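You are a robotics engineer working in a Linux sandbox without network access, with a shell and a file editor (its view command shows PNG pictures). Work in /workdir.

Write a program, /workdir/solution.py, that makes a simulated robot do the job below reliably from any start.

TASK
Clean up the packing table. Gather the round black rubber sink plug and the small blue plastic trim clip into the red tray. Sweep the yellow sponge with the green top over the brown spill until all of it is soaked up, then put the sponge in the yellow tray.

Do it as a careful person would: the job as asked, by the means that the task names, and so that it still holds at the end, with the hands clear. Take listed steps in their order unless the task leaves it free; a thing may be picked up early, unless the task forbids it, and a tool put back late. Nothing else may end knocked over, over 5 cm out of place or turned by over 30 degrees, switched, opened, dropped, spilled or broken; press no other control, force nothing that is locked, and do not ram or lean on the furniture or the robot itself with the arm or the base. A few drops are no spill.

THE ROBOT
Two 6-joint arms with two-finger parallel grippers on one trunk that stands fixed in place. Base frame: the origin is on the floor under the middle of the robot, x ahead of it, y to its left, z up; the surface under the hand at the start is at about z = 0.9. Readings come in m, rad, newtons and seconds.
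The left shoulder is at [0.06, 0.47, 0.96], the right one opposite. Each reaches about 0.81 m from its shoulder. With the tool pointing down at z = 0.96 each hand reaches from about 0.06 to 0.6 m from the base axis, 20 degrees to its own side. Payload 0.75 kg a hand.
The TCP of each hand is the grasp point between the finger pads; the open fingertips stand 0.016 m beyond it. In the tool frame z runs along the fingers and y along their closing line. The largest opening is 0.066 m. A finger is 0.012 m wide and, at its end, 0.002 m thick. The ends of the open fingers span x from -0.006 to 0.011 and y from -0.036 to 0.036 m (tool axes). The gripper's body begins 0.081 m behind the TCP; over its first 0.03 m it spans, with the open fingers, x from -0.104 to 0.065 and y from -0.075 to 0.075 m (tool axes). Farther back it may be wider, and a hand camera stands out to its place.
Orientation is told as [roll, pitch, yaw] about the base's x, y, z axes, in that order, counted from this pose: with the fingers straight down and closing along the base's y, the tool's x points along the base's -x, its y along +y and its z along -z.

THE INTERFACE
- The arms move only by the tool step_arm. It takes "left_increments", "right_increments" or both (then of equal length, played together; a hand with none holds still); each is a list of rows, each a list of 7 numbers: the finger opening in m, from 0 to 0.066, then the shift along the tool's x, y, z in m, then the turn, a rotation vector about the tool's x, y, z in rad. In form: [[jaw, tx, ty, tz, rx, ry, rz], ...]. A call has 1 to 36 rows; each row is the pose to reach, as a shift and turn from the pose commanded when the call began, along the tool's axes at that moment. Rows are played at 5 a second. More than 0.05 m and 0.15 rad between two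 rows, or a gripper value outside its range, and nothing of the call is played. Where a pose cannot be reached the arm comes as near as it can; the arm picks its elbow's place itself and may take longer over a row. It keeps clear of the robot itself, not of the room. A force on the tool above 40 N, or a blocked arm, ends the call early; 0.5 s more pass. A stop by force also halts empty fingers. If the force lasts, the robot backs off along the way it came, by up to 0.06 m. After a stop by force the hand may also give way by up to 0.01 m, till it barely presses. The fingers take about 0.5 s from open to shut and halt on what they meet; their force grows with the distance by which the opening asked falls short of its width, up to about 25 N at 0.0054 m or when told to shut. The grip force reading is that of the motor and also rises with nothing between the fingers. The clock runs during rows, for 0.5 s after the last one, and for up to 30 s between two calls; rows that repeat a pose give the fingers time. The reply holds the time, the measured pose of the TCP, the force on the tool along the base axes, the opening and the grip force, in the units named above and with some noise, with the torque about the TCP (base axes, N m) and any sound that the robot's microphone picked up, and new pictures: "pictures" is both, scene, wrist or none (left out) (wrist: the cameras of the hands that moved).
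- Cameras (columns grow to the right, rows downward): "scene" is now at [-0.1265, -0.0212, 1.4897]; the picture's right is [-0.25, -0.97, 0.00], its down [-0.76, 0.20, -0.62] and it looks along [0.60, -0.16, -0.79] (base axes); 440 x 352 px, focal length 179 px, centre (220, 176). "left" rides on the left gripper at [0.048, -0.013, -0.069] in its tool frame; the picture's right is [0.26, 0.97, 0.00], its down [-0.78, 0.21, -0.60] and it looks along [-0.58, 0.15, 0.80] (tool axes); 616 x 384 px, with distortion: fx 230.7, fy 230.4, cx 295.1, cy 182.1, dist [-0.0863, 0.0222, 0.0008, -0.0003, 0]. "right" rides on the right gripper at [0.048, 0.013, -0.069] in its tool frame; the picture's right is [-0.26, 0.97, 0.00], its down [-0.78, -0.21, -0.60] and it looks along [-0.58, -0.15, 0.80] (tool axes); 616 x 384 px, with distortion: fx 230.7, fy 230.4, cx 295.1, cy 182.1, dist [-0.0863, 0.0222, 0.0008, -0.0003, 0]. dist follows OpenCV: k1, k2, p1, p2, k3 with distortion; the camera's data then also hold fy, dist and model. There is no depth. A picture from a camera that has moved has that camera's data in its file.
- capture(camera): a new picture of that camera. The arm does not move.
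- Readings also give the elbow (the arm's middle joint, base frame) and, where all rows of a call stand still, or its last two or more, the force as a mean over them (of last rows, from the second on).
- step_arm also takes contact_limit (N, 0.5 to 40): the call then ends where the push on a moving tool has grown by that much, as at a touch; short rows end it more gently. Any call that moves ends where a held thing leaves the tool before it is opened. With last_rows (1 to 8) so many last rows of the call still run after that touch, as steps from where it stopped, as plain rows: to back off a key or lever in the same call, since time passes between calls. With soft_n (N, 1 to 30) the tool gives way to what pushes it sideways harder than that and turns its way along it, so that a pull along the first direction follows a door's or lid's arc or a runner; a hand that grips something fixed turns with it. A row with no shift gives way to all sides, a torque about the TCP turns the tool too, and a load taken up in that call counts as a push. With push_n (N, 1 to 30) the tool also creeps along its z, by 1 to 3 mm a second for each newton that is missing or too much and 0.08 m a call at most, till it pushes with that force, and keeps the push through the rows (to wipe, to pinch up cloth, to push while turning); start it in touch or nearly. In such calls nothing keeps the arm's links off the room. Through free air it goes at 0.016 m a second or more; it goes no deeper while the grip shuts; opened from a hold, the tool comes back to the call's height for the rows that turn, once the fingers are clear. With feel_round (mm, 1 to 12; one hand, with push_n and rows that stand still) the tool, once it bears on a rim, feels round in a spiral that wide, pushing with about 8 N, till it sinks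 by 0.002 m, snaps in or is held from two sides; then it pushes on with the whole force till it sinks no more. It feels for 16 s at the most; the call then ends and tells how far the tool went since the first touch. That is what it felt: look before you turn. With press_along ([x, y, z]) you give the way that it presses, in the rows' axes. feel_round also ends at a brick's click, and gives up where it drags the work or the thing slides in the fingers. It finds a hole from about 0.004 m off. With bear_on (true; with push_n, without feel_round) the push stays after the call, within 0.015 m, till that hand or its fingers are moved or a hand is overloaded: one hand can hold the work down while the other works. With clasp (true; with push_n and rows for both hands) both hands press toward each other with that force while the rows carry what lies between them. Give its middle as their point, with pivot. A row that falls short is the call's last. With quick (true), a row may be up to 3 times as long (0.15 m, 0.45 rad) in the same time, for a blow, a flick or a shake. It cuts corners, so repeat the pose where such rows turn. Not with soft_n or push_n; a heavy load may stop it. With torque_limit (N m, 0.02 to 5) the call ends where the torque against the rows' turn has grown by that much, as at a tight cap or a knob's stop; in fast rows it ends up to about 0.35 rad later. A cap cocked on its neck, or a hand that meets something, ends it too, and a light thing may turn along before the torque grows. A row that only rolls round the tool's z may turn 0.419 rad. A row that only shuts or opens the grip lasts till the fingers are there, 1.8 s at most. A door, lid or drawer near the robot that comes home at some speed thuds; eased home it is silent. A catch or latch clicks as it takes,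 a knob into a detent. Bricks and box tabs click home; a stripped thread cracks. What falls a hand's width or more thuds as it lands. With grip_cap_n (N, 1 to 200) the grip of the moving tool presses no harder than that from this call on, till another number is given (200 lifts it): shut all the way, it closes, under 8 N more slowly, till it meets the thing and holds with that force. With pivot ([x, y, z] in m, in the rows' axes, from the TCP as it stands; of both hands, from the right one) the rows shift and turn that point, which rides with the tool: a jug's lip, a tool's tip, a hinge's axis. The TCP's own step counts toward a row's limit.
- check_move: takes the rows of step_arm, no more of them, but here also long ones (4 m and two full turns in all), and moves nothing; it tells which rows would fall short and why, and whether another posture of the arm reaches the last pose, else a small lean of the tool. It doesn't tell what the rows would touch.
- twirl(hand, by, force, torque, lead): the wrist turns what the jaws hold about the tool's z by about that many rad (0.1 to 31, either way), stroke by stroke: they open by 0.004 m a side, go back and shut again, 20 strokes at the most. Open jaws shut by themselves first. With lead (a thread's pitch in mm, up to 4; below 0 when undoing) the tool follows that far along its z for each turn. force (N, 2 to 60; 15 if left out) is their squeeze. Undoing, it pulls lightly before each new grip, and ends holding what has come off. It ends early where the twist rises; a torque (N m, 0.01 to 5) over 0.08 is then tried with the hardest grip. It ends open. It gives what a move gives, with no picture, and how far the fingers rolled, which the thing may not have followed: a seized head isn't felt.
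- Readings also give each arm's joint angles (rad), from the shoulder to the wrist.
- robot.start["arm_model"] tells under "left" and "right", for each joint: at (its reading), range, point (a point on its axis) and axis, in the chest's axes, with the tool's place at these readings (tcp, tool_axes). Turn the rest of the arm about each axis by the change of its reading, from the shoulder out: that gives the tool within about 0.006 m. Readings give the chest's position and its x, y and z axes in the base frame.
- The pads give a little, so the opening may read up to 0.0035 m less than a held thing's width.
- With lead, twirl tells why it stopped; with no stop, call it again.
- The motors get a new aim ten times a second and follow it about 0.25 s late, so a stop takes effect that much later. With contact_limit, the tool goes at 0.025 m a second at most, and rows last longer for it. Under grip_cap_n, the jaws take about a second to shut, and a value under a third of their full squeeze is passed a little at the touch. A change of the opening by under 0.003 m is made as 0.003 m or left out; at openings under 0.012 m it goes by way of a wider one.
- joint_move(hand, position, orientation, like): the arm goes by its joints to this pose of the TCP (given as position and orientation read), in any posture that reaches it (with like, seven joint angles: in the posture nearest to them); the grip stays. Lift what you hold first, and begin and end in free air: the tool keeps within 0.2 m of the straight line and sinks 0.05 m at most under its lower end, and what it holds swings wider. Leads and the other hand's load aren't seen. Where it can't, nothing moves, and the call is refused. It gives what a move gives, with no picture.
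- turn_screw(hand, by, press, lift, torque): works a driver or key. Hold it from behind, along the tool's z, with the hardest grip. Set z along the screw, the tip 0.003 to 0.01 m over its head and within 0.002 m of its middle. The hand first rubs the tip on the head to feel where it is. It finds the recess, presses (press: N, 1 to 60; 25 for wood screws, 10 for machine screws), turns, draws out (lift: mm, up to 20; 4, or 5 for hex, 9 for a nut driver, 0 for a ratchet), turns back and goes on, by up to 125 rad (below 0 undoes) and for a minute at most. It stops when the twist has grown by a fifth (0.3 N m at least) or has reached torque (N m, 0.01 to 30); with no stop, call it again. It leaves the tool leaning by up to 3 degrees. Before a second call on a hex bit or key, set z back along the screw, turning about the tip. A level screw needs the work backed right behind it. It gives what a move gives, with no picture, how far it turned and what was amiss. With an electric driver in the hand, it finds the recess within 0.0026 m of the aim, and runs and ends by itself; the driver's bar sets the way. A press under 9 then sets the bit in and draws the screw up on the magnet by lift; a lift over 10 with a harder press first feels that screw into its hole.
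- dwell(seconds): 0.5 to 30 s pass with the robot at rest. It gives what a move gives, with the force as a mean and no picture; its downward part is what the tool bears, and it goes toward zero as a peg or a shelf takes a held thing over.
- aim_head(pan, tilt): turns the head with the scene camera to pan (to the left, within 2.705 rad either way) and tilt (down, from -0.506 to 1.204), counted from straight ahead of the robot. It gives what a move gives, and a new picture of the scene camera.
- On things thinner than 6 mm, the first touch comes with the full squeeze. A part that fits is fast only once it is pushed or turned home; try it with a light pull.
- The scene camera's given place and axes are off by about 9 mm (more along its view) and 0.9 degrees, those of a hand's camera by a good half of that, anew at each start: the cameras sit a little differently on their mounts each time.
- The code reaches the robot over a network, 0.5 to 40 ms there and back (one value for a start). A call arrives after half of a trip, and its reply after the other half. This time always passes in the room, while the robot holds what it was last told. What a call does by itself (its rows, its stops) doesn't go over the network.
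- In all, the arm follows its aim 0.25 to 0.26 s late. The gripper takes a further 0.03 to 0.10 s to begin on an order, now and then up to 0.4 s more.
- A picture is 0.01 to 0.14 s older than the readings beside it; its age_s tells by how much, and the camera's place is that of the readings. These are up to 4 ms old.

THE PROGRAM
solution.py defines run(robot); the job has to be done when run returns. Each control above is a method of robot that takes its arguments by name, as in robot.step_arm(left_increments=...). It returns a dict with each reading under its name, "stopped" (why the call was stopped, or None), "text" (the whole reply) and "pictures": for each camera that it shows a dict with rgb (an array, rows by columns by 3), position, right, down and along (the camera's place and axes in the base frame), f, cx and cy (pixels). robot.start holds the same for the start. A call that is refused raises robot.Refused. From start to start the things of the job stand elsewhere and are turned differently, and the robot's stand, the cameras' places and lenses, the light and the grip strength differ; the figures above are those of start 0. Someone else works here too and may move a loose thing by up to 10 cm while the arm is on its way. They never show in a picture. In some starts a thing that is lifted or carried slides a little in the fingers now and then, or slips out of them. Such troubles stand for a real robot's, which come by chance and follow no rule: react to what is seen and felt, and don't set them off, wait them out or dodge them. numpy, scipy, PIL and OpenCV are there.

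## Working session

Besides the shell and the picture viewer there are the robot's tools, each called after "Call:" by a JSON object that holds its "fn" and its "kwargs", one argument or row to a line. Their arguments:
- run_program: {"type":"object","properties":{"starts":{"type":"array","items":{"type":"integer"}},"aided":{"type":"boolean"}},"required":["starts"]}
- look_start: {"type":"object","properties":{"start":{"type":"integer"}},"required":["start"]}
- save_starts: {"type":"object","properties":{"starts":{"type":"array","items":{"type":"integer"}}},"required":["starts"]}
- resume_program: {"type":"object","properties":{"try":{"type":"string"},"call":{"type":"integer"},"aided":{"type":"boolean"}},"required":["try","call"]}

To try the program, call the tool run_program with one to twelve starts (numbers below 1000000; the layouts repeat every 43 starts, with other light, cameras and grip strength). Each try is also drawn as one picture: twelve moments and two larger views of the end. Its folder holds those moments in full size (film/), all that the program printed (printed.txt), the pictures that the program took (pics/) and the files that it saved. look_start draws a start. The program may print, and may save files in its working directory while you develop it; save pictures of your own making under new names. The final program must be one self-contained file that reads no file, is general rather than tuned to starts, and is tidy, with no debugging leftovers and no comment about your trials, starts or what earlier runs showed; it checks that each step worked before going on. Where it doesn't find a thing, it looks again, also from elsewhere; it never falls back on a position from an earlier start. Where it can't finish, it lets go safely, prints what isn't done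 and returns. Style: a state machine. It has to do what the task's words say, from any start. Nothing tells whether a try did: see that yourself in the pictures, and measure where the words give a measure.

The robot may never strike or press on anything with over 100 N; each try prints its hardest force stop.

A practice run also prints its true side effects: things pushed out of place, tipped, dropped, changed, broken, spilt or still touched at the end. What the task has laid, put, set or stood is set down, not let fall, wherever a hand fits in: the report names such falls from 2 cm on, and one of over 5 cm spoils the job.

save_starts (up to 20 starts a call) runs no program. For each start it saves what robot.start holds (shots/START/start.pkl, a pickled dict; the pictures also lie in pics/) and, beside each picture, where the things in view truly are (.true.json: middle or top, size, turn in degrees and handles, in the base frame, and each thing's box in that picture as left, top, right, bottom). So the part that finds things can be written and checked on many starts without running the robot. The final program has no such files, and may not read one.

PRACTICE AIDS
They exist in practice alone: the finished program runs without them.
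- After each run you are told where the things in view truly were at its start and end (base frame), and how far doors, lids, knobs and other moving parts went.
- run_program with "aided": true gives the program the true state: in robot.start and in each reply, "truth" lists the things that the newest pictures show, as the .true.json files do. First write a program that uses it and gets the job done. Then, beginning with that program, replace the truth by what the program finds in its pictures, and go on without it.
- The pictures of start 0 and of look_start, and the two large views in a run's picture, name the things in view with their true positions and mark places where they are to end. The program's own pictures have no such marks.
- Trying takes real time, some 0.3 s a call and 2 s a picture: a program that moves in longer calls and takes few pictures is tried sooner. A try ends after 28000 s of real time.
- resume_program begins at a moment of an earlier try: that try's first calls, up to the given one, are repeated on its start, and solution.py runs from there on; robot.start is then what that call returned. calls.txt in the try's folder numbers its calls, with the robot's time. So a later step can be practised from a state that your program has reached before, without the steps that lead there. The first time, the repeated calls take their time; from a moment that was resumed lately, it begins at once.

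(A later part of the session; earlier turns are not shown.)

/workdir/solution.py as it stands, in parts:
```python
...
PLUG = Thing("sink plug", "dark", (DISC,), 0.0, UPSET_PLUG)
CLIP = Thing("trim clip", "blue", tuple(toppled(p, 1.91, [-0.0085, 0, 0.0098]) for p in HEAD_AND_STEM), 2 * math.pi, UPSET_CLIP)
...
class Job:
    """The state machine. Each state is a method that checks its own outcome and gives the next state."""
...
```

```bash
cd /workdir; cat src/d_planning.py; cat build.py
```

```text
# ---------------------------------------------------------------- choosing poses

def hand_outline(opening):
    """Points on the fingers and on the gripper's body, in the tool's axes."""
    fingers = [[x, side * (opening / 2 + thick), TIP - s] for s in np.arange(0, 0.085, 0.005) for side in (1, -1)
               for x in (-0.006 - 0.28 * s, 0, 0.006 + 0.3 * s) for thick in (0, min(0.002 + 0.55 * s, 0.04))]
    body = itertools.product(np.linspace(-0.104, 0.06, 7), np.linspace(-0.075, 0.075, 7), [-0.081])
    camera = [[x, y, z] for x, z in ((0.052, -0.065), (0.073, -0.1)) for y in (-0.028, 0, 0.028)]
    return np.array(fingers), np.array([*body, *camera])


def carried(poses, points):
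    return poses[:, None, :3] + np.einsum("nij,pj->npi", tool_axes(poses), points)


def clearance(poses, opening, obstacles, tray=None):
    """For each pose, the room round the hand. The fingers are to go inside `tray`, one of the obstacles."""
    fingers, body = (carried(poses, points) for points in hand_outline(opening))
    gaps = [body[..., Z].min(1) - TABLE]
    for thing, place in obstacles.items():
        gaps += [thing.gap(fingers, place, thing is tray).min(1), thing.gap(body, place).min(1)]
    return np.min(gaps, 0)


def choose(slack, room, cost, ample=0.012):
    """The index of the option that is easiest to reach and has the most room, up to what is ample, for its cost."""
    if slack.max() < LEAST_SLACK:
        raise Setback("it lies out of reach")
    worth = 0.5 * slack + np.minimum(room, ample) + 2 * np.minimum(room, 0) - cost
    best = int(np.argmax(np.where(slack >= LEAST_SLACK, worth, -np.inf)))
    dbg('    choose: slack %.4f room %.4f cost %.4f' % (slack[best], room[best], cost[best]))
    return best


def plan_pick(hand, shape, place, opening, obstacles):
    """The pose for pinching a small part, with the fingertips on the table."""
    bearing = hand.bearing(place)
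    if not shape.period:
        yaws = [(bearing + turn, 0.002 * abs(turn)) for turn in np.linspace(-1.75, 1.75, 15)]
    else:
        yaws = [(bearing + wrap(place[2] + quarter * math.pi / 2 + skew - bearing), 0.012 * abs(skew) + 0.01 * (quarter % 2))
                for quarter in range(4) for skew in (-0.4, -0.2, 0, 0.2, 0.4)]
        yaws = [(yaw, cost + 0.001 * abs(yaw - bearing)) for yaw, cost in yaws]
    poses, costs, waist = [], [], 0.014 if shape is UPSET_PLUG else 0.008
    for (yaw, cost), lean, short in itertools.product(yaws, np.linspace(-0.2, MOST_LEAN, 49), (0, 0.006, 0.011)):
        ahead = waist * math.tan(lean) - 0.006 * math.sin(lean) * abs(math.tan(lean)) - short
        poses.append(pointing(place[:2] + ahead * heading(yaw), 0.006 * abs(math.sin(lean)), yaw, lean))
        costs.append(cost + 0.01 * abs(lean) + short)
    poses = np.array(poses)
    return poses[choose(hand.slack(poses), clearance(poses, opening, obstacles), np.array(costs))]


def plan_shift(hand, grip, obstacles, front, shoulder):
    """The step along the table that takes a held part into the clear and within easy reach of a shoulder."""
    steps = np.array([[*(length * heading(k * math.pi / 8)), 0, 0, 0, 0] for length in (0.04, 0.08) for k in range(16)])
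    paths = (grip + steps[:, None] * np.linspace(0.25, 1, 4)[:, None]).reshape(-1, 6)
    slack = hand.slack(paths).reshape(len(steps), -1).min(1)
    room = clearance(paths, hand.width, obstacles).reshape(len(steps), -1).min(1)
    spots = drawn_back(grip, -TIP)[:3] + steps[:, :3]
    gap = np.min([thing.gap(spots, place) for thing, place in obstacles.items()], 0)
    far = np.linalg.norm(spots - shoulder, axis=1)
    lack = np.maximum(0.06 - gap, 0) + np.maximum(far - 0.52, 0) + 5 * np.maximum(front - spots[:, X], 0)
    return steps[choose(slack, room, 0.3 * lack + 0.02 * np.linalg.norm(steps, axis=1))]


def plan_set_down(hand, part, grip, ahead, opening, tray, obstacles, neighbour):
    """The pose for setting a part on the red tray's floor, to one side, clear of the part that is there."""
    bearing = hand.bearing(tray)
    steps = np.linspace(-0.032, 0.032, 9)
    spots = tray[:2] + np.array(list(itertools.product(steps, steps))) @ rot(UP * tray[2])[:2, :2].T
    yaws = bearing + wrap(tray[2] - bearing, math.pi / 8) + np.arange(-4, 5) * math.pi / 8
    leans = np.arange(0, 0.9, 0.08)
    options = np.array([[*spot, *rest] for spot, *rest in itertools.product(spots, yaws, leans, (0.0, 0.008))])
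    xy, (yaw, lean, drop) = options[:, :2], options[:, 2:].T
    radius = part.size[:2].max()
    height = WALL + drop + np.maximum(0.006 * np.sin(lean), (radius + abs(ahead)) * np.abs(np.sin(lean - grip[LEAN])))
    poses = np.array([shifted(pointing(*option), ahead=-ahead) for option in zip(xy, height, yaw, lean)])
    slack = hand.slack(poses + [0, 0, 0.03, 0, 0, 0])
    room = np.full(len(poses), -1.0)
    room[slack > 0] = clearance(poses[slack > 0], opening, obstacles, RED_TRAY)
    room = np.minimum(room, RED_TRAY.size[X] - WALL - radius - 0.004 - np.abs(in_frame(xy, tray)).max(1))
    cost = 0.004 * np.abs(lean - grip[LEAN]) + 0.0005 * np.abs(yaw - bearing) + 0.5 * drop + 0.2 * height
    if neighbour is None:
        cost -= 0.35 * np.linalg.norm(xy - tray[:2], axis=1)
    else:
        cost -= 0.35 * np.minimum(np.linalg.norm(xy - neighbour[:2], axis=1), 0.045)
    return poses[choose(slack, room, cost, ample=0.005)]


def beside_sponge(place, yaw, lean, along):
    """A pose on the ramp that leads the fingers down on either side of the sponge, so far along it from its middle."""
    height = max(0.02 - 0.8 * (along + 0.05), GRIP_HEIGHT) + 0.006 * math.sin(lean)
    return shifted(pointing(place, height, yaw + wrap(place[2] - yaw, math.pi), lean), ahead=along)


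def plan_slide(hand, place, wanted_lean, obstacles):
    """The yaw and lean for sliding the open fingers over an end of the sponge, the lean to grip it, and the room."""
    bearing = hand.bearing(place)
    options = [(bearing + wrap(place[2] + turn - bearing), min(lean, most), lean)
               for turn in (0, math.pi) for lean in np.arange(0, 0.66, 0.05) for most in (0.0, 0.1, 0.2, 0.4, 0.6)]
    poses = np.array([beside_sponge(place, yaw, lean, along) for yaw, first, last in options
                      for along, lean in ((-0.1, first), (-0.07, first), (-0.04, first), (-0.01, first), (0.0, last))])
    slack = hand.slack(poses).reshape(len(options), -1).min(1)
    room = clearance(poses, OPEN, obstacles).reshape(len(options), -1).min(1)
    cost = [0.02 * abs(last - wanted_lean) + 0.01 * abs(first - 0.2) + 0.002 * abs(yaw - bearing)
            for yaw, first, last in options]
    best = choose(slack, room, np.array(cost))
    return *options[best], room[best]


def plan_wipe(hand, spill, grip, ahead, obstacles, nearness):
    """Strokes side by side that take the sponge over every point of the spill, each as its two end poses."""
    centre, plans, covers = spill.mean(0), [], []
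    half = np.array([SPONGE.size[X] - 0.004, SPONGE_SQUEEZE / 2 + 0.002])
    rim = slab(2 * half[X], 2 * half[Y], 0.008, [0.0])[:, :2]
    rim = np.vstack([rim, (rim * [1, 0]), (rim * [0, 1])])
    for yaw in hand.bearing(centre) + np.linspace(-1.6, 1.6, 17):
        points = in_frame(spill, np.r_[centre, yaw])
        low, high = points.min(0), points.max(0)
        reach = max((high[Y] - low[Y]) / 2 - 0.005, 0.015)
        alongs = np.arange(min(low[X], high[X] - 0.06), high[X] - 0.005, 0.003)
        strokes, cover = [], np.full(len(points), -1.0)
        for left in (low[Y] + high[Y]) / 2 + np.linspace(-reach, reach, 5):
            poses = np.array([shifted(np.r_[centre, grip[Z], yaw, grip[LEAN], grip[ROLL]], ahead=along - ahead, left=left)
                              for along in alongs])
            free = (hand.slack(poses) > LEAST_SLACK) & (clearance(poses, SPONGE_SQUEEZE, obstacles) > 0.004 - nearness)
            turn = rot(UP * yaw)[:2, :2]
            edges = poses[:, None, :2] + (rim + [ahead, 0]) @ turn.T
            edges = np.concatenate([edges, np.full((*edges.shape[:2], 1), TABLE)], -1)
            for thing, place in obstacles.items():
                free &= thing.gap(edges, place).min(1) > 0.008 - nearness
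            if free.any():
                first = int(np.argmax(free))
                last = first + int(np.argmin(np.r_[free[first:], False])) - 1
                strokes.append((poses[first], poses[last]))
                inside = np.c_[points[:, X] - alongs[first] + half[X], alongs[last] + half[X] - points[:, X],
                               half[Y] - np.abs(points[:, Y] - left)]
                cover = np.maximum(cover, inside.min(1))
        plans.append(strokes)
        covers.append(min(cover.min(), 0.015) + 0.001 * len(strokes))
    best = choose(np.array([AMPLE_SLACK * bool(strokes) for strokes in plans]), np.zeros(len(plans)),
                  0.001 * np.abs(np.linspace(-1.6, 1.6, 17)) - covers)
    return plans[best]


def plan_aside(hand, spill, grip, obstacles):
    """A pose that holds the sponge out of the other hand's view of the spill, and away from the carton."""
    turns = np.linspace(-0.6, 1.0, 9)
    spots = [spill + 0.17 * heading(turn - math.pi / 2) for turn in turns]
    poses = np.array([[*spot, TABLE + SPONGE_CARRY, hand.bearing(spot), *grip[LEAN:]] for spot in spots])
    room = np.full(len(poses), 0.03)
    if CARTON in obstacles:
        room = CARTON.gap(np.c_[spots, np.full(len(spots), TABLE)], obstacles[CARTON]) - 0.07
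    slack = hand.slack(np.array([hand.within_reach(pose) for pose in poses]))
    return poses[choose(slack, room, 0.01 * np.abs(turns), ample=0.02)]


def plan_stow(hand, grip, ahead, tray):
    """The pose in which the held sponge meets the yellow tray's floor, and the one in which it has come to lie flat."""
    bearing = hand.bearing(tray)
    rim = slab(2 * SPONGE.size[X], 2 * SPONGE.size[Y], 0.008, [0.0])[:, :2]
    below = drawn_back(grip, -TIP)[Z] - TABLE
    touching, flat, rooms, costs = [], [], [], []
    for yaw in bearing + wrap(tray[2] - bearing, math.pi / 24) + np.arange(-10, 11) * math.pi / 24:
        edge = in_frame(tray[:2] + rim @ rot(UP * yaw)[:2, :2].T, tray)
        for tilt in np.arange(-0.3, 0.7, 0.025):
            end = -math.copysign(SPONGE.size[X], tilt)
            low_edge = rot(UP * tilt)[:2, :2] @ [ahead + end, -below]
            pose = pointing(tray[:2] - (ahead + 0.003) * heading(yaw), WALL + below, yaw, grip[LEAN] + tilt)
            flat.append(pose)
            touching.append(shifted(pose, up=-low_edge[1] - below, ahead=0.6 * (ahead + end - low_edge[0])))
            rooms.append(YELLOW_TRAY.size[X] - WALL - np.abs(edge).max())
            costs.append(0.015 * abs(tilt) + 0.0005 * abs(yaw - bearing))
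    flat = np.array(flat)
    room = np.minimum(rooms, clearance(flat, OPEN, {YELLOW_TRAY: tray}, YELLOW_TRAY))
    best = choose(hand.slack(flat + [0, 0, 0.01, 0, 0, 0]), room, np.array(costs))
    return touching[best], flat[best]


def plan_push(hand, place, obstacles, front):
    """The pose beside the sponge, and the step from it, that push the sponge to where the open fingers have room."""
    bearing = hand.bearing(place)
    poses, steps, costs = [], [], []
    for quarter, skew, length in itertools.product(range(4), (-0.5, 0, 0.5), (0.045, 0.09)):
        side = place[2] + quarter * math.pi / 2
        goal = place - [*(length * heading(side + skew)), 0]
        gap = min(thing.gap(np.vstack(SPONGE.placed(goal)), at).min() for thing, at in obstacles.items())
        if gap < 0.005 or goal[X] < min(place[X] - 0.01, front) or distance(goal, hand.shoulder) > 0.6:
            continue
        gain = min(plan_slide(hand, goal, 0.2, obstacles)[-1], 0.012)
        for turn, lean, apart in itertools.product((0, math.pi), np.arange(-0.4, 0.51, 0.1), (0.014, 0.009, 0.004)):
            overhang = max(0.0, 0.02 * lean * math.cos(turn))
            spot = place[:2] + (SPONGE.size[quarter % 2] + apart + overhang) * heading(side)
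            poses.append(pointing(spot, 0.014, bearing + wrap(side + turn - bearing), lean))
            steps.append(np.r_[-(length + 0.006) * heading(side + skew), 0, 0, 0, 0])
            awkward = 0.002 * abs(lean) + 0.001 * abs(poses[-1][YAW] - bearing) + 0.008 * abs(skew)
            costs.append(awkward + 0.05 * length - 0.5 * (gain + apart))
    if not poses:
        raise Setback("the sponge is hemmed in")
    poses = np.array(poses)
    best = choose(hand.slack(poses), clearance(poses, PUSHING, obstacles), np.array(costs), ample=0.006)
    return poses[best], steps[best]


def plan_brush(hand, spot, way, height, obstacles):
    """Poses that lead the fingertips, at least so high and roughly along a way, up to a spot."""
    bearing, angle = hand.bearing(spot), math.atan2(way[Y], way[X])
    options = list(itertools.product(np.linspace(-0.9, 0.9, 7), (0, math.pi), np.arange(-0.3, 0.91, 0.1), (0, 0.01)))
    paths = np.array([[pointing(spot[:2] - back * heading(angle + skew), height + extra,
                                bearing + wrap(angle + skew + turn - bearing), lean)
                       for back in np.linspace(0.075, 0.005, 8)] for skew, turn, lean, extra in options])
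    slack = hand.slack(paths.reshape(-1, 6)).reshape(len(paths), -1).min(1)
    room = clearance(paths.reshape(-1, 6), PUSHING, obstacles).reshape(len(paths), -1).min(1)
    cost = [0.015 * skew ** 2 + 0.003 * abs(lean) + 0.2 * extra for skew, _, lean, extra in options]
    return paths[choose(slack, room, cost + 0.001 * np.abs(paths[:, 0, YAW] - bearing), ample=0.008)]
import sys,glob,re
src=''.join(open(f).read() for f in sorted(glob.glob('/workdir/src/[a-z]_*.py')))
if 'final' in sys.argv:
    src=''.join(l for l in src.splitlines(True) if not l.strip().startswith('dbg('))
else:
    for f in sys.argv[1:]: src+=open(f).read()
    src+=open('/workdir/dev/proxy.py').read()
compile(src,'solution.py','exec')
open('/workdir/solution.py','w').write(src); print(len(src.splitlines()),'lines')
```

```bash
cd /workdir; sed -n 1,260p src/e_job.py
```

```text
# ---------------------------------------------------------------- the job

class State(Enum):
    SURVEY = auto()
    FIND_PART = auto()
    PICK_PART = auto()
    SHIFT_PART = auto()
    SET_DOWN_PART = auto()
    FIND_TRAY = auto()
    MAP_SPILL = auto()
    FIND_SPONGE = auto()
    LEVEL_SPONGE = auto()
    FREE_SPONGE = auto()
    PICK_SPONGE = auto()
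    WIPE = auto()
    CHECK_SPILL = auto()
    STOW_SPONGE = auto()
    SEAT_SPONGE = auto()
    LEAVE_SPONGE = auto()
    UNHOOK_SPONGE = auto()
    WITHDRAW = auto()
    DONE = auto()


PARKED = {"left": (0.22, 0.47, 1.12, -0.5, 0, 0), "right": (0.22, -0.47, 1.14, 0.5, 0, 0)}
LOOKOUTS = {"left": ((0.30, 0.12), (0.27, 0.29), (0.44, 0.30), (0.43, 0.10), (0.22, 0.10), (0.32, -0.03)),
            "right": ((0.30, -0.25), (0.43, -0.22), (0.30, -0.08), (0.22, -0.22), (0.42, -0.06))}
WATCH = np.array([0.33, 0.27, 1.10, -1.0, 0, 0])
TABLE_MIDDLE = (0.43, -0.05)
FARTHEST_PICK = 0.74
ATTEMPTS = 12


class Job:
    """The state machine. Each state is a method that checks its own outcome and gives the next state."""

    def __init__(self, robot):
        self.robot, self.faults = robot, (Setback, robot.Refused, ValueError, IndexError, cv2.error)
        self.left, self.right = Hand(robot, "left"), Hand(robot, "right")
        self.goals = [PLUG, CLIP, "spill", SPONGE]
        self.visits, self.undone = Counter(), []
        self.grip = self.spill = self.spill_outline = self.slide = self.lie = self.stowed = None
        self.spill_offset = self.tray_offset = self.picker = self.witness = self.resting = self.front = None
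        self.tray_found = False
        self.ahead = 0.0

    def run(self):
        state = State.SURVEY
        while state is not State.DONE:
            dbg('STATE', state.name)
            self.visits[state] += 1
            try:
                state = getattr(self, state.name.lower())() if self.visits[state] <= ATTEMPTS else self.give_up()
            except self.faults as setback:
                print(f"{state.name}: {setback}")
                dbg('SETBACK', setback)
                if self.stowed is None:
                    self.make_safe(let_go=False)
                state = self.resume()
        print("Not done: " + ", ".join(self.undone) if self.undone else "The job is done.")

    def resume(self):
        """The state from which the present goal is pursued, by what the hands hold."""
        if not self.goals:
            return State.WITHDRAW
        if self.goals[0] in (PLUG, CLIP):
            return State.SET_DOWN_PART if self.left.load else State.SHIFT_PART if self.right.load else State.FIND_PART
        if not self.tray_found:
            return State.FIND_TRAY
        if self.goals[0] == "spill" and self.spill is None:
            return State.MAP_SPILL
        if self.stowed is not None:
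            return State.LEAVE_SPONGE
        if not self.right.load:
            return State.FIND_SPONGE
        return State.WIPE if self.goals[0] == "spill" else State.STOW_SPONGE

    def next_goal(self):
        self.goals.pop(0)
        self.visits.clear()
        return self.resume()

    def give_up(self):
        if not self.goals:
            self.undone.append("withdrawing the hands")
            return State.DONE
        goal = self.goals[0]
        self.undone.append("wiping up the spill" if goal == "spill" else f"putting away the {goal.name}")
        self.stowed = None
        self.make_safe(let_go=goal != "spill")
        return self.next_goal()

    def make_safe(self, let_go):
        """Lifts the hands off the table. What they hold is kept, or set down where they are."""
        for hand in (self.left, self.right):
            try:
                if hand.holding() and let_go:
                    hand.lower(np.r_[hand.pose[:Z], self.grip[Z], hand.pose[YAW:]])
                if hand.load and (let_go or not hand.holding()):
                    hand.places[hand.load] = hand.tips * [1, 1, 0]
                    hand.release(hand.width + 0.007)
                if hand is self.right and not hand.load and hand.jaw == SPONGE_SQUEEZE:
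                    hand.release()
                height = self.grip[Z] + 0.05 if hand.load else TABLE + 0.1
                if hand.pose[Z] < height:
                    hand.rise_by(height - hand.pose[Z])
                if not hand.load and hand.jaw < OPEN:
                    hand.move(jaw=OPEN, rest=2)
            except self.faults as setback:
                print(f"While making the {hand.side} hand safe: {setback}")

    # ---- finding things

    def park(self, hand):
        goal = hand.within_reach(np.array(PARKED[hand.side]))
        if distance(hand.aim, goal) > 0.01 and not hand.load:
            hand.travel(goal, height=0.18, look=hand.calibrations < CALIBRATIONS)
            if hand.calibrations < CALIBRATIONS:
                hand.look()

    def head_view(self):
        self.park(self.left)
        self.park(self.right)
        return View(self.robot.aim_head(pan=0.0, tilt=0.8)["pictures"]["scene"])

    def hints(self, hand, thing):
        """Where a thing may be: where it was last seen, where the head or the lookouts show it, behind the red tray."""
        def likely(view):
            return [blob.place for blob in candidates(view, thing)[:2] if blob.match > 0.4]

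        if thing in hand.places:
            yield hand.places[thing]
        if thing is not CLIP:
            yield from likely(self.head_view())
        for spot in LOOKOUTS[hand.side]:
            hand.travel(np.r_[spot, TABLE + 0.2, 0, 0, 0], look=True)
            yield from likely(hand.look())
        if thing in (PLUG, CLIP):
            tray = hand.places[RED_TRAY]
            yield from (tray + [*(0.1 * heading(tray[2] + side * math.pi / 2)), 0] for side in range(4))

    def locate(self, hand, thing):
        """Brings the hand's camera over a thing and measures its place. Gives None for an upset sponge."""
        small = thing in (PLUG, CLIP)
        for hint in self.hints(hand, thing):
            for _ in range(3):
                try:
                    hand.travel(hand.above(hint, 0.13 if small else 0.17), look=True)
                except Setback:
                    break
                if thing is SPONGE:
                    self.lie = sponge_lie(hand.look(), hint) or rough_lie(hand.look(), hint)
                    if self.lie is not None and distance(self.lie.top, hint) > 0.03:
                        hint = self.lie.top * [1, 1, 0]
                        continue
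                    if self.lie is not None and not self.lie.level(0.16):
                        return None
                place = hand.see(thing, hint, FINE if small else COARSE)
                if place is None:
                    break
                if distance(place, hint) < 0.04:
                    return place
                hint = place
        raise Setback(f"the {thing.name} is nowhere to be seen")

    def survey(self):
        view = self.head_view()
        places = {}
        for thing in (RED_TRAY, YELLOW_TRAY, SPONGE, PLUG, CARTON_END):
            blobs = [b for b in candidates(view, thing) if b.match > 0.4
                     and all(distance(b.place, place) > 0.04 for place in places.values())]
            if blobs:
                places[thing] = blobs[0].place
        if CARTON_END in places:
            end = places.pop(CARTON_END)
            away = heading(end[2]) * np.sign(heading(end[2]) @ (end[:2] - view.position[:2]))
            places[CARTON] = end + [*(CARTON.size[X] * away), 0]
        dbg('    head', {thing.name: place for thing, place in places.items()})
        self.front = min((place[X] for place in places.values()), default=TABLE_MIDDLE[X])
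        self.left.places.update(places)
        self.right.places.update(places)
        return self.resume()

    # ---- gathering the plug and the clip

    def find_part(self):
        """A part that shows through the red tray's opening, and does not cover the rim, is in the tray."""
        left, right, part = self.left, self.right, self.goals[0]
        self.park(right)
        tray, view = self.locate(left, RED_TRAY), left.look()
        for blob in candidates(view, part):
            outline = view.on_table(blob.contour, RED_TRAY.size[Z])
            beyond = np.abs(in_frame(outline, tray)).max() - RED_TRAY.size[X] + WALL
            dbg('    in tray?', part.name, blob.place, round(blob.match, 2), 'beyond %.4f' % beyond)
            if blob.match > 0.3 and beyond < 0.005:
                left.places[part] = blob.place
                return self.next_goal()
        place, self.picker = self.locate(left, part), left
        if distance(place, left.shoulder) > max(FARTHEST_PICK, distance(place, right.shoulder)):
            self.park(left)
            self.locate(right, YELLOW_TRAY)
            self.picker, right.places[part] = right, place
            right.places[RED_TRAY] = tray + (self.locate(right, part) - place) * [1, 1, 0]
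        return State.PICK_PART

    def pick_part(self):
        """A part that is held by its ends, or by the right hand, is not carried to the tray but only shifted."""
        hand, part = self.picker, self.goals[0]
        opening, least, most, gentle = (OPEN, 0.036, 0.054, 10) if part is PLUG else (0.042, 0.004, 0.027, 4)
        place = hand.places[part]
        goal = plan_pick(hand, hand.shapes[part], place, opening, hand.obstacles)
        hand.travel(drawn_back(goal, 0.08), look=True)
        place = hand.confirm(part, within=0.025)
        goal = plan_pick(hand, hand.shapes[part], place, opening, hand.obstacles)
        hand.move(drawn_back(goal, 0.08), drawn_back(goal, 0.04), look=True)
        goal[:2] += hand.confirm(part)[:2] - place[:2]
        self.ahead = (hand.places[part] - drawn_back(goal, -TIP)[:3])[:2] @ heading(goal[YAW])
        hand.move(jaw=opening)
        if hand.lower(goal) > 0.012:
            raise Setback(f"the fingers met something above the {part.name}")
        hand.move(jaw=0.0, rest=3, grip_cap_n=15)
        if not least < hand.width < most:
            hand.release(opening)
            raise Setback(f"the fingers missed the {part.name}")
        hand.load, self.grip = part, hand.pose
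        hand.rise_by(0.005, grip_cap_n=gentle)
        endwise = hand.shapes[part].period and abs(wrap(goal[YAW] - place[2], math.pi)) > math.pi / 4
        if hand is self.right or (endwise and self.visits[State.SHIFT_PART] < 3):
            return State.SHIFT_PART
        return State.SET_DOWN_PART

    def shift_part(self):
        """Moves the part to where the left hand can take it well. Held by its ends, it stays close over the table."""
        hand, part = self.picker, self.goals[0]
        goal = self.grip + plan_shift(hand, self.grip, hand.obstacles, self.front, self.left.shoulder)
        if hand is self.right:
            hand.travel(shifted(goal, up=0.03 + SAG), height=0.05 + SAG)
        else:
            hand.creep(drawn_back(self.grip, -TIP)[Z] + 0.006)
            hand.nudge(shifted(goal, up=0.008), stride=0.01)
        hand.lower(goal, beyond=0.0)
        self.left.places[part] = hand.tips * [1, 1, 0]
        hand.release(min(hand.width + 0.015, OPEN))
        hand.rise_by(0.05 + SAG)
        hand.move(jaw=OPEN, grip_cap_n=200)
        return State.FIND_PART

    def set_down_part(self):
        hand, part = self.left, self.goals[0]
        height = self.grip[Z] - TABLE + RED_TRAY.size[Z] + 0.02 + SAG
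        tray = hand.places[RED_TRAY] if self.visits[State.SET_DOWN_PART] < 3 else self.locate(hand, RED_TRAY)
        opening = min(hand.width + 0.007, OPEN)
        lookout = shifted(hand.above(tray, 0.065), ahead=-0.035)
        hand.travel(np.r_[lookout[:Z], TABLE + height, lookout[YAW:]], height=height, look=True)
        tray = hand.confirm(RED_TRAY, within=0.03)
        neighbour = hand.places.get(PLUG) if part is CLIP else None
        goal = plan_set_down(hand, part, self.grip, self.ahead, opening, tray, hand.obstacles, neighbour)
        hand.travel(shifted(goal, up=0.05 + SAG), height=height)
```

```bash
cd /workdir; sed -n 261,520p src/e_job.py
```

```text
        hand.nudge(shifted(goal, up=0.05))
        if hand.lower(goal) > 0.018:
            raise Setback(f"the {part.name} met something above the tray's floor")
        hand.release(opening)
        hand.rise_by(0.05 + SAG)
        hand.move(jaw=OPEN)
        hand.places.pop(part)
        return State.FIND_PART

    # ---- wiping up the spill

    def find_tray(self):
        """Both hands measure the yellow tray, so that the left can later look for the right."""
        left, right = self.left, self.right
        tray = self.locate(right, YELLOW_TRAY)
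        right.travel(shifted(right.above(tray, 0.08), ahead=-0.015), height=0.06, look=True)
        tray = right.confirm(YELLOW_TRAY, within=0.03)
        left.travel(WATCH, look=True)
        watched = left.see(YELLOW_TRAY, tray, COARSE)
        self.tray_found, self.tray_offset = True, None if watched is None else tray - watched
        return self.resume()

    def view_of(self, centre, eye):
        """A picture of the table round a centre, by a hand or, with None, by the head."""
        if eye is None:
            return self.head_view()
        eye.travel(eye.above(centre, 0.15), look=True)
        eye.see(RED_TRAY, self.left.places.get(RED_TRAY))
        return eye.look()

    def map_spill(self):
        """The right hand needs the spill's outline for wiping, and another camera for checking the wipe."""
        attempt = self.visits[State.MAP_SPILL] - 1
        centre, radius, outlines = TABLE_MIDDLE + min(attempt, 1) * 0.07 * heading(2.4 * attempt), 0.28, {}
        for eye in (None, self.left, self.right):
            outline = find_spill(self.view_of(centre, eye), centre, radius, self.right.places)
            if outline is not None:
                dbg('    spill', eye and eye.side, outline.mean(0), np.ptp(outline, axis=0), len(outline))
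                outlines[eye], centre, radius = outline, outline.mean(0), 0.12
            if eye is self.left:
                eye.travel(WATCH)
        if len(outlines) < (2 if attempt < 2 else 1):
            raise Setback("the spill is not clearly to be seen")
        self.spill = list(outlines.values())[-1]
        self.witness = self.left if self.left in outlines else None
        self.spill_outline = outlines.get(self.witness, self.spill)
        self.spill_offset = centre - self.spill_outline.mean(0)
        if self.witness and RED_TRAY in self.left.places:
            self.right.places[RED_TRAY] = self.left.places[RED_TRAY] + [*self.spill_offset, 0]
        return State.FIND_SPONGE

    def find_sponge(self):
        hand = self.right
        place = self.locate(hand, SPONGE)
        if place is None:
            return State.LEVEL_SPONGE
        if self.goals[0] is SPONGE:
            fit = measure(hand.look(), YELLOW_TRAY, FINE, hand.places[YELLOW_TRAY])
            if YELLOW_TRAY.holds(fit.place if fit else hand.places[YELLOW_TRAY], place):
                dbg('    sponge top in tray', in_frame(place, fit.place if fit else hand.places[YELLOW_TRAY]), bool(fit))
                return self.next_goal()
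        if CARTON in hand.places:
            hand.places[CARTON] = refine_carton(hand.look(), hand.places[CARTON])
        wanted_lean = np.clip(hand.above(hand.places[YELLOW_TRAY], 0.01)[LEAN], 0.2, 0.45)
        *self.slide, room = plan_slide(hand, place, wanted_lean, hand.obstacles)
        return State.PICK_SPONGE if room > 0.004 else State.FREE_SPONGE

    def level_sponge(self):
        """Lays the sponge flat with a light push: over if it stands, and off the rim if it rests on one."""
        hand, tray, lie = self.right, self.right.places[YELLOW_TRAY], self.lie
        bottom = lie.top - SPONGE.size[Z] * lie.normal
        if lie.normal[Z] < 0.1:
            way, height = -lie.normal[:2], 0.05
        elif lie.normal[Z] < math.cos(0.16):
            way, height = lie.normal[:2], 0.041
        else:
            way, height = tray[:2] - bottom[:2], 0.041
        hand.brush(plan_brush(hand, bottom, way, height, hand.obstacles), jaw=PUSHING)
        hand.places[SPONGE] = np.r_[bottom[:2], 0]
        return State.FIND_SPONGE

    def free_sponge(self):
        """Pushes the sponge away from what stands too near it for the open fingers."""
        hand = self.right
        place = hand.places[SPONGE]
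        start, step = plan_push(hand, place, hand.obstacles, self.front)
        hand.travel(pointing(place, 0, start[YAW], start[LEAN], back=0.12), look=True)
        start[:2] += hand.confirm(SPONGE, within=0.02)[:2] - place[:2]
        hand.travel(shifted(start, up=0.075), height=0.1, jaw=PUSHING)
        if hand.lower(start, beyond=0.0) > 0.012:
            raise Setback("the fingers met something beside the sponge")
        hand.move(shifted(hand.pose, up=0.002) + step, stride=0.01)
        hand.move(hand.aim - 0.012 * step / np.linalg.norm(step))
        hand.rise_by(0.08)
        hand.move(jaw=OPEN)
        hand.places[SPONGE] = hand.places[SPONGE] + [*step[:2], 0]
        return State.FIND_SPONGE

    def pick_sponge(self):
        hand, (yaw, first_lean, last_lean) = self.right, self.slide
        hand.travel(shifted(beside_sponge(hand.places[SPONGE], yaw, first_lean, -0.09), up=0.018), look=True)
        hand.nudge(beside_sponge(hand.confirm(SPONGE, within=0.02), yaw, first_lean, -0.08))
        try:
            place = self.slide_on(yaw, first_lean)
            hand.nudge(shifted(beside_sponge(place, yaw, last_lean, -0.008), up=0.002), stride=0.01)
            hand.settle(beside_sponge(place, yaw, last_lean, -0.005))
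            hand.move(jaw=SPONGE_SQUEEZE, rest=3)
            hand.move(rest=2, look=True)
            self.ahead = hand.sponge_ahead(hand.pose)
            if hand.squeeze < 2.0 or abs(self.ahead) > 0.025:
                raise Setback("the fingers have no good hold of the sponge")
        except Setback:
            hand.release()
            hand.move(shifted(beside_sponge(hand.places[SPONGE], yaw, first_lean, -0.08), up=0.005), stride=0.01)
            raise
        hand.load, self.grip = SPONGE, hand.pose
        hand.places.pop(SPONGE)
        hand.rise_by(0.03)
        return self.resume()

    def slide_on(self, yaw, lean):
        """The sponge is as wide as the fingers open, so they slide on over its end, steered by a picture a step."""
        hand = self.right
        place = first = hand.places[SPONGE]
        along = goal = -0.07
        for _ in range(20):
            hand.nudge(beside_sponge(place, yaw, lean, goal), look=True)
            place = hand.confirm(SPONGE, within=0.02)
            skew = wrap(place[2] - hand.pose[YAW], math.pi)
            along, aside = in_frame(hand.tips, np.r_[place[:2], hand.pose[YAW] + skew])
            dbg('    slide %.1f %.1f %.1f' % (along * 1000, aside * 1000, math.degrees(skew)))
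            if along > -0.016 or distance(place, first) > 0.03:
                break
            goal = along + (0.007 if abs(aside) < 0.0015 and abs(skew) < 0.035 else 0.003)
        if along < -0.025:
            raise Setback("the fingers did not get round the sponge")
        return place

    def wipe(self):
        hand = self.right
        nearness = 0.004 * (self.visits[State.WIPE] - 1)
        strokes = plan_wipe(hand, self.spill, self.grip, self.ahead, hand.obstacles, nearness)
        hand.travel(shifted(strokes[0][0], up=0.025), height=SPONGE_CARRY)
        hand.nudge(shifted(strokes[0][0], up=0.008))
        press = 0.005
        for start, end in strokes:
            hand.move(shifted(start, up=-press))
            for goal in (end, start):
                hand.move(shifted(goal, up=-press), stride=0.008)
                press = float(np.clip(press + 0.5 * (hand.pose[Z] - self.grip[Z] + 0.004), -0.003, 0.011))
        hand.rise_by(0.04)
        return State.CHECK_SPILL

    def check_spill(self):
        left, right = self.left, self.right
        centre = self.spill_outline.mean(0)
        right.travel(plan_aside(right, centre, self.grip, right.obstacles), height=SPONGE_CARRY, look=True)
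        self.ahead = right.sponge_ahead(self.grip)
        remains = remains_of(self.view_of(centre, self.witness), self.spill_outline, right.places)
        dbg('    remains', len(remains), remains.mean(0) if len(remains) else '')
        left.travel(WATCH)
        if not len(remains):
            return self.next_goal()
        self.spill = remains + self.spill_offset
        return State.WIPE

    # ---- putting the sponge away

    def tray_has_moved(self):
        """The left hand looks at the yellow tray and passes its new place on to the right."""
        watched = self.left.see(YELLOW_TRAY, None)
        if watched is None or self.tray_offset is None:
            return False
        moved = distance(watched + self.tray_offset, self.right.places[YELLOW_TRAY]) > 0.009
        dbg('    watched', (watched + self.tray_offset - self.right.places[YELLOW_TRAY]) * 1000)
        if moved:
            self.right.places[YELLOW_TRAY] = watched + self.tray_offset
        return moved

    def stow_sponge(self):
        hand = self.right
        self.left.travel(WATCH, look=True)
        self.tray_has_moved()
        touching, _ = plan_stow(hand, self.grip, self.ahead, hand.places[YELLOW_TRAY])
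        hand.travel(shifted(touching, up=0.035 + SAG), height=SPONGE_CARRY + 0.01, look=True)
        self.ahead = hand.sponge_ahead(self.grip)
        self.left.move(look=True)
        if self.tray_has_moved():
            raise Setback("the yellow tray is not where it was")
        tray = hand.places[YELLOW_TRAY]
        touching, flat = plan_stow(hand, self.grip, self.ahead, tray)
        hand.nudge(shifted(touching, up=0.04))
        hand.lower(touching, beyond=0.0)
        hand.settle(flat)
        hand.release()
        self.stowed, hand.places[SPONGE] = flat, np.r_[tray[:2], flat[YAW]]
        self.resting = Lie(np.r_[tray[:2], TABLE + WALL + SPONGE.size[Z]], UP)
        return State.SEAT_SPONGE

    def seat_sponge(self):
        """Where an end of the sponge has come down on the rim, the fingers take it again and move it over."""
        hand = self.right
        self.resting = sponge_lie(hand.look(), hand.places[SPONGE]) or self.resting
        slope = self.resting.normal[:2] @ heading(self.stowed[YAW])
        if abs(slope) < 0.17 or self.visits[State.SEAT_SPONGE] > 3:
            return State.LEAVE_SPONGE
        self.stowed = shifted(self.stowed, ahead=math.copysign(0.008, slope))
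        hand.move(jaw=SPONGE_SQUEEZE, rest=3)
        hand.creep(hand.tips[Z] + 0.006)
        hand.nudge(shifted(self.stowed, up=0.008), stride=0.005)
        hand.lower(self.stowed, beyond=0.0)
        hand.settle(self.stowed)
        hand.release()
        return State.SEAT_SPONGE

    def leave_sponge(self):
        """A fingertip can catch in the sponge's side, so the hand creeps up and sees that the sponge stays behind."""
        hand = self.right
        if hand.jaw < OPEN:
            hand.release()
        resting = sponge_lie(hand.look(), hand.places[SPONGE]) or self.resting
        for above in (0.009, 0.022):
            hand.creep(self.resting.top[Z] + above)
            self.lie = sponge_lie(hand.look(), hand.places[SPONGE])
            if self.lie is not None and self.lie.lifted_from(resting) and self.lie.lifted_from(self.resting):
                return State.UNHOOK_SPONGE
        self.stowed = None
        hand.rise_by(0.04)
        return State.FIND_SPONGE

    def unhook_sponge(self):
        """The free finger goes over the sponge and holds it down by its top while the caught one draws out."""
        hand = self.right
        caught = -np.sign(self.lie.normal[:2] @ heading(hand.pose[YAW] + math.pi / 2))
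        hand.shift_jaw(SPONGE_SQUEEZE, still=caught)
        if hand.squeeze > 1.5:
            hand.lower(self.stowed, beyond=0.0)
            hand.release()
        else:
            hand.creep(self.resting.top[Z] - 0.003)
            hand.shift_jaw(OPEN, still=-caught)
        return State.LEAVE_SPONGE

    def withdraw(self):
        self.park(self.right)
        self.park(self.left)
        return State.DONE


def run(robot):
    Job(robot).run()
```

```bash
cd /workdir; cat dev/proxy.py; cat dev/side.py; ls dev; head -70 runs/057_start258/calls.txt | cut -c1-120 | tail -22; grep -h "slipped" runs/0[3-5]*/printed.txt | sort | uniq -c
```

```text
import pickle as _pk
np.set_printoptions(precision=4,suppress=True,linewidth=220)
_trace=[]
def dbg(*a): _trace.append(' '.join(str(x) for x in a))
class Proxy:
    def __init__(s,robot): s._r=robot; s.start=robot.start; s.Refused=robot.Refused; s.log=[('start',{},dict(robot.start))]
    def __getattr__(s,n):
        f=getattr(s._r,n)
        def g(**k):
            r=f(**k); s.log.append((n,k,dict(r)))
            side='left' if 'left_increments' in k else 'right' if 'right_increments' in k else None
            if side:
                ex={a:b for a,b in k.items() if 'incr' not in a}
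                short=[r[a] for a in r if 'out of reach' in a or 'sound' in a or 'hear' in a]
                dbg(f"  #{len(s.log)-1} {side[0]} t={r['t']:.1f} n={len(k[side+'_increments'])} p={r[side+'_position']} o={r[side+'_orientation']} F={r.get(side+'_mean force',r[side+'_force'])} w={r[side+'_grip_width']} ff={r[side+'_finger_force']} {'pic' if ex.pop('pictures',0) else ''} {ex or ''} {r['stopped'] or ''} {short or ''}")
            else: dbg(f"  #{len(s.log)-1} {n} {k}")
            return r
        return g
    def dump(s):
        _pk.dump(s.log,open('log.pkl','wb')); open('trace.txt','w').write('\n'.join(_trace)+'\n')
_main=run
def run(robot):
    p=Proxy(robot)
    try: _main(p)
    finally: p.dump()
SEED=1;DROPS=0
base0.py
base1.py
checks.py
core.py
d1.py
d10.py
d11.py
d2.py
d3.py
d4.py
d5.py
d6.py
d7.py
d8.py
d9.py
ed.py
exp10.py
exp11.py
exp12.py
exp13.py
exp14.py
exp15.py
exp16.py
exp17.py
exp18.py
exp19.py
exp20.py
exp21.py
exp3.py
exp4.py
exp5.py
exp6.py
exp7.py
exp8.py
exp9.py
explib.py
inject.py
kin.py
lev.py
lib.py
lv.py
mk11.py
pics.py
proxy.py
sag.py
side.py
sp1.py
sp2.py
spilldata.py
stow.py
sum.py
t1.py
t2.py
tab11.py
tips.py
truth.py
vis1.py
wiped.py
49 89.4 s step_arm
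50 91.1 s step_arm
51 93.0 s step_arm
52 97.5 s step_arm
53 99.4 s step_arm
54 102.2 s step_arm
55 105.5 s step_arm
56 110.4 s step_arm
57 111.4 s aim_head
58 116.6 s step_arm
59 120.3 s step_arm
60 124.2 s step_arm
61 127.5 s step_arm
62 132.0 s step_arm
63 134.3 s step_arm
64 135.4 s step_arm
65 136.5 s step_arm
66 137.7 s step_arm
67 138.8 s step_arm
68 139.9 s step_arm
69 141.2 s step_arm
70 142.4 s step_arm
     13 SET_DOWN_PART: the sink plug slipped out of the fingers
     22 SET_DOWN_PART: the trim clip slipped out of the fingers
     11 STOW_SPONGE: the sponge slipped out of the fingers
      1 WIPE: the sponge slipped out of the fingers
```

```bash
cd /workdir; for d in runs/*; do if grep -q "slipped" $d/printed.txt 2>/dev/null; then inj=$(grep -c "DROPS" $d/solution.py); echo "$d inj=$inj $(grep slipped $d/printed.txt | sed 's/slipped out of the fingers//' | tr '\n' ';' | cut -c1-110) $(grep -o 'gentle = .*' $d/solution.py | grep -o '0.027, [0-9]*')"; fi; done | grep "inj=0"
```

```text
runs/014_start0 inj=0 SET_DOWN_PART: the trim clip ; 
runs/015_start7 inj=0 SET_DOWN_PART: the trim clip ; 
runs/015_start9 inj=0 SET_DOWN_PART: the sink plug ; 
runs/031_start43 inj=0 SET_DOWN_PART: the sink plug ;SET_DOWN_PART: the trim clip ;STOW_SPONGE: the sponge ; 0.027, 4
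runs/031_start44 inj=0 SET_DOWN_PART: the sink plug ;SET_DOWN_PART: the trim clip ;STOW_SPONGE: the sponge ; 0.027, 4
runs/031_start45 inj=0 SET_DOWN_PART: the sink plug ;SET_DOWN_PART: the trim clip ;STOW_SPONGE: the sponge ; 0.027, 4
runs/031_start46 inj=0 SET_DOWN_PART: the sink plug ;SET_DOWN_PART: the trim clip ;STOW_SPONGE: the sponge ; 0.027, 4
runs/031_start47 inj=0 SET_DOWN_PART: the sink plug ;SET_DOWN_PART: the trim clip ;WIPE: the sponge ; 0.027, 4
runs/031_start48 inj=0 SET_DOWN_PART: the sink plug ;SET_DOWN_PART: the trim clip ;STOW_SPONGE: the sponge ; 0.027, 4
runs/037_start43 inj=0 SET_DOWN_PART: the sink plug ;SET_DOWN_PART: the trim clip ;SET_DOWN_PART: the trim clip ;STOW_SPONGE: the spo 0.027, 4
runs/037_start44 inj=0 SET_DOWN_PART: the sink plug ;SET_DOWN_PART: the trim clip ;STOW_SPONGE: the sponge ; 0.027, 4
runs/037_start48 inj=0 SET_DOWN_PART: the sink plug ;SET_DOWN_PART: the trim clip ;STOW_SPONGE: the sponge ; 0.027, 4
runs/037_start49 inj=0 SET_DOWN_PART: the sink plug ;SET_DOWN_PART: the trim clip ;STOW_SPONGE: the sponge ; 0.027, 4
runs/037_start50 inj=0 SET_DOWN_PART: the sink plug ;SET_DOWN_PART: the trim clip ;STOW_SPONGE: the sponge ; 0.027, 4
runs/037_start51 inj=0 SET_DOWN_PART: the sink plug ;SET_DOWN_PART: the trim clip ;STOW_SPONGE: the sponge ; 0.027, 4
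runs/056_start222 inj=0 SET_DOWN_PART: the trim clip ;SET_DOWN_PART: the trim clip ; 0.027, 4
runs/057_start240 inj=0 SET_DOWN_PART: the trim clip ; 0.027, 4
runs/057_start258 inj=0 SET_DOWN_PART: the trim clip ; 0.027, 4
```

```bash
cd /workdir; cat > dev/exp22.py <<'EOF'

_init=Job.__init__
def _i(self,robot):
    _init(self,robot); self.goals=[PLUG,CLIP]
Job.__init__=_i
EOF
python3 build.py dev/exp22.py; sed -i 's/(0.042, 0.004, 0.027, 4)/(0.042, 0.004, 0.027, 12)/' solution.py; grep -n "0.027, " solution.py; for r in 056_start222 057_start240; do grep -B4 "SETBACK the trim" runs/$r/trace.txt | cut -c1-190; done
```

```text
1487 lines
1155:        opening, least, most, gentle = (OPEN, 0.036, 0.054, 10) if part is PLUG else (0.042, 0.004, 0.027, 12)
  #54 l t=94.7 n=3 p=[0.3764, 0.202, 0.9167] o=[-0.051, -0.003, 0.574] F=[-2.08, 1.94, 8.68] w=0.0202 ff=12.8 pic {'grip_cap_n': 15}  
  #55 l t=95.7 n=2 p=[0.3744, 0.2032, 0.9189] o=[-0.037, 0.002, 0.574] F=[-6.7, 4.5, -4.1] w=0.0204 ff=4.9 pic {'grip_cap_n': 4}  
STATE SET_DOWN_PART
  #56 l t=100.4 n=20 p=[0.4393, 0.0908, 1.0098] o=[-0.016, -0.234, -0.761] F=[0.4, -1.2, 0.4] w=0.0 ff=10.5 pic  stopped in row 18 (left hand): the held thing left the tool; the commanded po
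SETBACK the trim clip slipped out of the fingers
--
  #74 l t=130.2 n=3 p=[0.3666, 0.133, 0.9171] o=[-0.021, -0.047, -0.835] F=[-1.58, 3.85, 5.78] w=0.0211 ff=13.2 pic {'grip_cap_n': 15}  
  #75 l t=131.1 n=2 p=[0.3613, 0.1332, 0.9214] o=[-0.024, -0.021, -0.834] F=[-7.7, 7.7, -4.7] w=0.0214 ff=5.1 pic {'grip_cap_n': 4}  
STATE SET_DOWN_PART
  #76 l t=133.2 n=9 p=[0.378, 0.1233, 1.0076] o=[-0.026, -0.072, -0.824] F=[6.5, -7.6, 5.3] w=0.0 ff=2.9 pic  stopped in row 4 (left hand): the held thing left the tool; the commanded pose i
SETBACK the trim clip slipped out of the fingers
    choose: slack 0.0350 room 0.0259 cost 0.0004
  #37 l t=67.3 n=5 p=[0.5355, 0.1699, 0.9469] o=[0.039, -0.054, -0.682] F=[15.3, -10.3, 5.2] w=0.0659 ff=0.2 pic   
    fit trim clip [0.5553 0.2227 2.1175] err [-1.4 -1. ] 0.0007 match 0.91 misfit 0.62 shown 0.81 belied 0.10
    see trim clip  [0.5553 0.2227 2.1175] twist [-2.1  2.6 -0. ] rise 0.0025
SETBACK the trim clip is not where it was
--
  #52 l t=93.6 n=3 p=[0.5654, 0.2595, 0.9167] o=[0.064, 0.017, -1.027] F=[1.09, 0.12, 1.48] w=0.0208 ff=14.5 pic {'grip_cap_n': 15}  
  #53 l t=94.5 n=2 p=[0.5652, 0.2601, 0.9197] o=[0.065, 0.021, -1.027] F=[-14.0, 7.1, -4.3] w=0.0213 ff=4.2 pic {'grip_cap_n': 4}  
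STATE SET_DOWN_PART
  #54 l t=98.4 n=15 p=[0.3982, 0.1236, 0.9925] o=[0.052, 0.054, -0.848] F=[-1.2, 0.4, -0.5] w=0.0 ff=7.7 pic  stopped in row 13 (left hand): the held thing left the tool; the commanded pose 
SETBACK the trim clip slipped out of the fingers
```

Call:
{"fn": "run_program", "kwargs": {
  "starts": [222,240,258,49],
  "aided": true
}}

```text
start 222: the program ran to its end; ended at 107 s after 62 calls; force stops 0; side effects: none; picture: runs/058_start222/film.png
truly, at the start (base frame, m): trim clip middle [0.378, 0.203, 0.909], turned 28.0 degrees; parts tray middle [0.472, 0.055, 0.92], turned 0.0 degrees; sink plug middle [0.526, 0.167, 0.91], turned -20.0 degrees; sponge middle [0.349, -0.264, 0.916]; parts tray middle [0.597, -0.155, 0.915], turned 10.0 degrees; brake pad box middle [0.38, -0.45, 0.937], turned -86.0 degrees
truly, at the end (base frame, m): trim clip middle [0.465, 0.082, 0.913], turned -90.0 degrees; parts tray middle [0.471, 0.057, 0.92], turned 1.0 degrees; sink plug middle [0.493, 0.041, 0.914], turned 1.0 degrees; sponge middle [0.349, -0.264, 0.916]; parts tray middle [0.597, -0.155, 0.915], turned 10.0 degrees; brake pad box middle [0.38, -0.45, 0.937], turned -86.0 degrees; fuel filter box middle [0.38, -0.63, 0.97], turned -98.0 degrees
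The job is done.

start 240: the program ran to its end; ended at 109 s after 65 calls; force stops 0; side effects: none; picture: runs/058_start240/film.png
truly, at the start (base frame, m): trim clip middle [0.534, 0.175, 0.909], turned 143.0 degrees; parts tray middle [0.404, 0.092, 0.92], turned -123.0 degrees; sink plug middle [0.494, 0.27, 0.91], turned -140.0 degrees; sponge middle [0.374, -0.249, 0.916]; parts tray middle [0.552, -0.193, 0.915], turned -170.0 degrees; brake pad box middle [0.43, -0.4, 0.937], turned -86.0 degrees
truly, at the end (base frame, m): trim clip middle [0.394, 0.117, 0.913], turned 146.0 degrees; parts tray middle [0.409, 0.094, 0.92], turned -123.0 degrees; sink plug middle [0.417, 0.071, 0.914], turned 168.0 degrees; sponge middle [0.374, -0.249, 0.916]; parts tray middle [0.552, -0.193, 0.915], turned -170.0 degrees; fuel filter box middle [0.43, -0.58, 0.97], turned -98.0 degrees; brake pad box middle [0.43, -0.4, 0.937], turned -86.0 degrees; parts tray middle [0.42, -0.8, 0.93], turned -90.0 degrees
The job is done.

start 258: the program ran to its end; ended at 117 s after 64 calls; force stops 0; side effects: none; picture: runs/058_start258/film.png
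truly, at the start (base frame, m): trim clip middle [0.487, 0.243, 0.909], turned -3.0 degrees; parts tray middle [0.317, 0.02, 0.92], turned 177.0 degrees; sink plug middle [0.507, 0.098, 0.91], turned 132.0 degrees; sponge middle [0.404, -0.312, 0.916]; parts tray middle [0.637, -0.13, 0.915], turned -99.0 degrees; brake pad box middle [0.38, -0.45, 0.937], turned -86.0 degrees
truly, at the end (base frame, m): trim clip middle [0.322, 0.036, 0.913], turned -77.0 degrees; parts tray middle [0.322, 0.019, 0.92], turned 176.0 degrees; sink plug middle [0.343, -0.005, 0.914], turned 119.0 degrees; sponge middle [0.404, -0.312, 0.916]; parts tray middle [0.637, -0.13, 0.915], turned -99.0 degrees; brake pad box middle [0.38, -0.45, 0.937], turned -86.0 degrees; fuel filter box middle [0.38, -0.63, 0.97], turned -98.0 degrees
PICK_PART: the sink plug is not where it was
The job is done.

start 49: the program ran to its end; ended at 155 s after 91 calls; force stops 0; side effects: none; picture: runs/058_start49/film.png
truly, at the start (base frame, m): trim clip middle [0.384, 0.262, 0.909], turned 12.0 degrees; parts tray middle [0.349, 0.16, 0.92], turned 175.0 degrees; sink plug middle [0.578, 0.256, 0.91], turned -68.0 degrees; sponge middle [0.388, -0.161, 0.916]; parts tray middle [0.596, -0.08, 0.915], turned -93.0 degrees; brake pad box middle [0.38, -0.35, 0.937], turned -86.0 degrees
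truly, at the end (base frame, m): trim clip middle [0.328, 0.159, 0.913], turned -37.0 degrees; parts tray middle [0.347, 0.156, 0.92], turned 175.0 degrees; sink plug middle [0.365, 0.137, 0.914], turned -95.0 degrees; sponge middle [0.388, -0.161, 0.916]; parts tray middle [0.596, -0.08, 0.915], turned -93.0 degrees; fuel filter box middle [0.38, -0.53, 0.97], turned -98.0 degrees; brake pad box middle [0.38, -0.35, 0.937], turned -86.0 degrees; parts tray middle [0.37, -0.75, 0.93], turned -90.0 degrees
PICK_PART: the sink plug is not where it was
The job is done.
```

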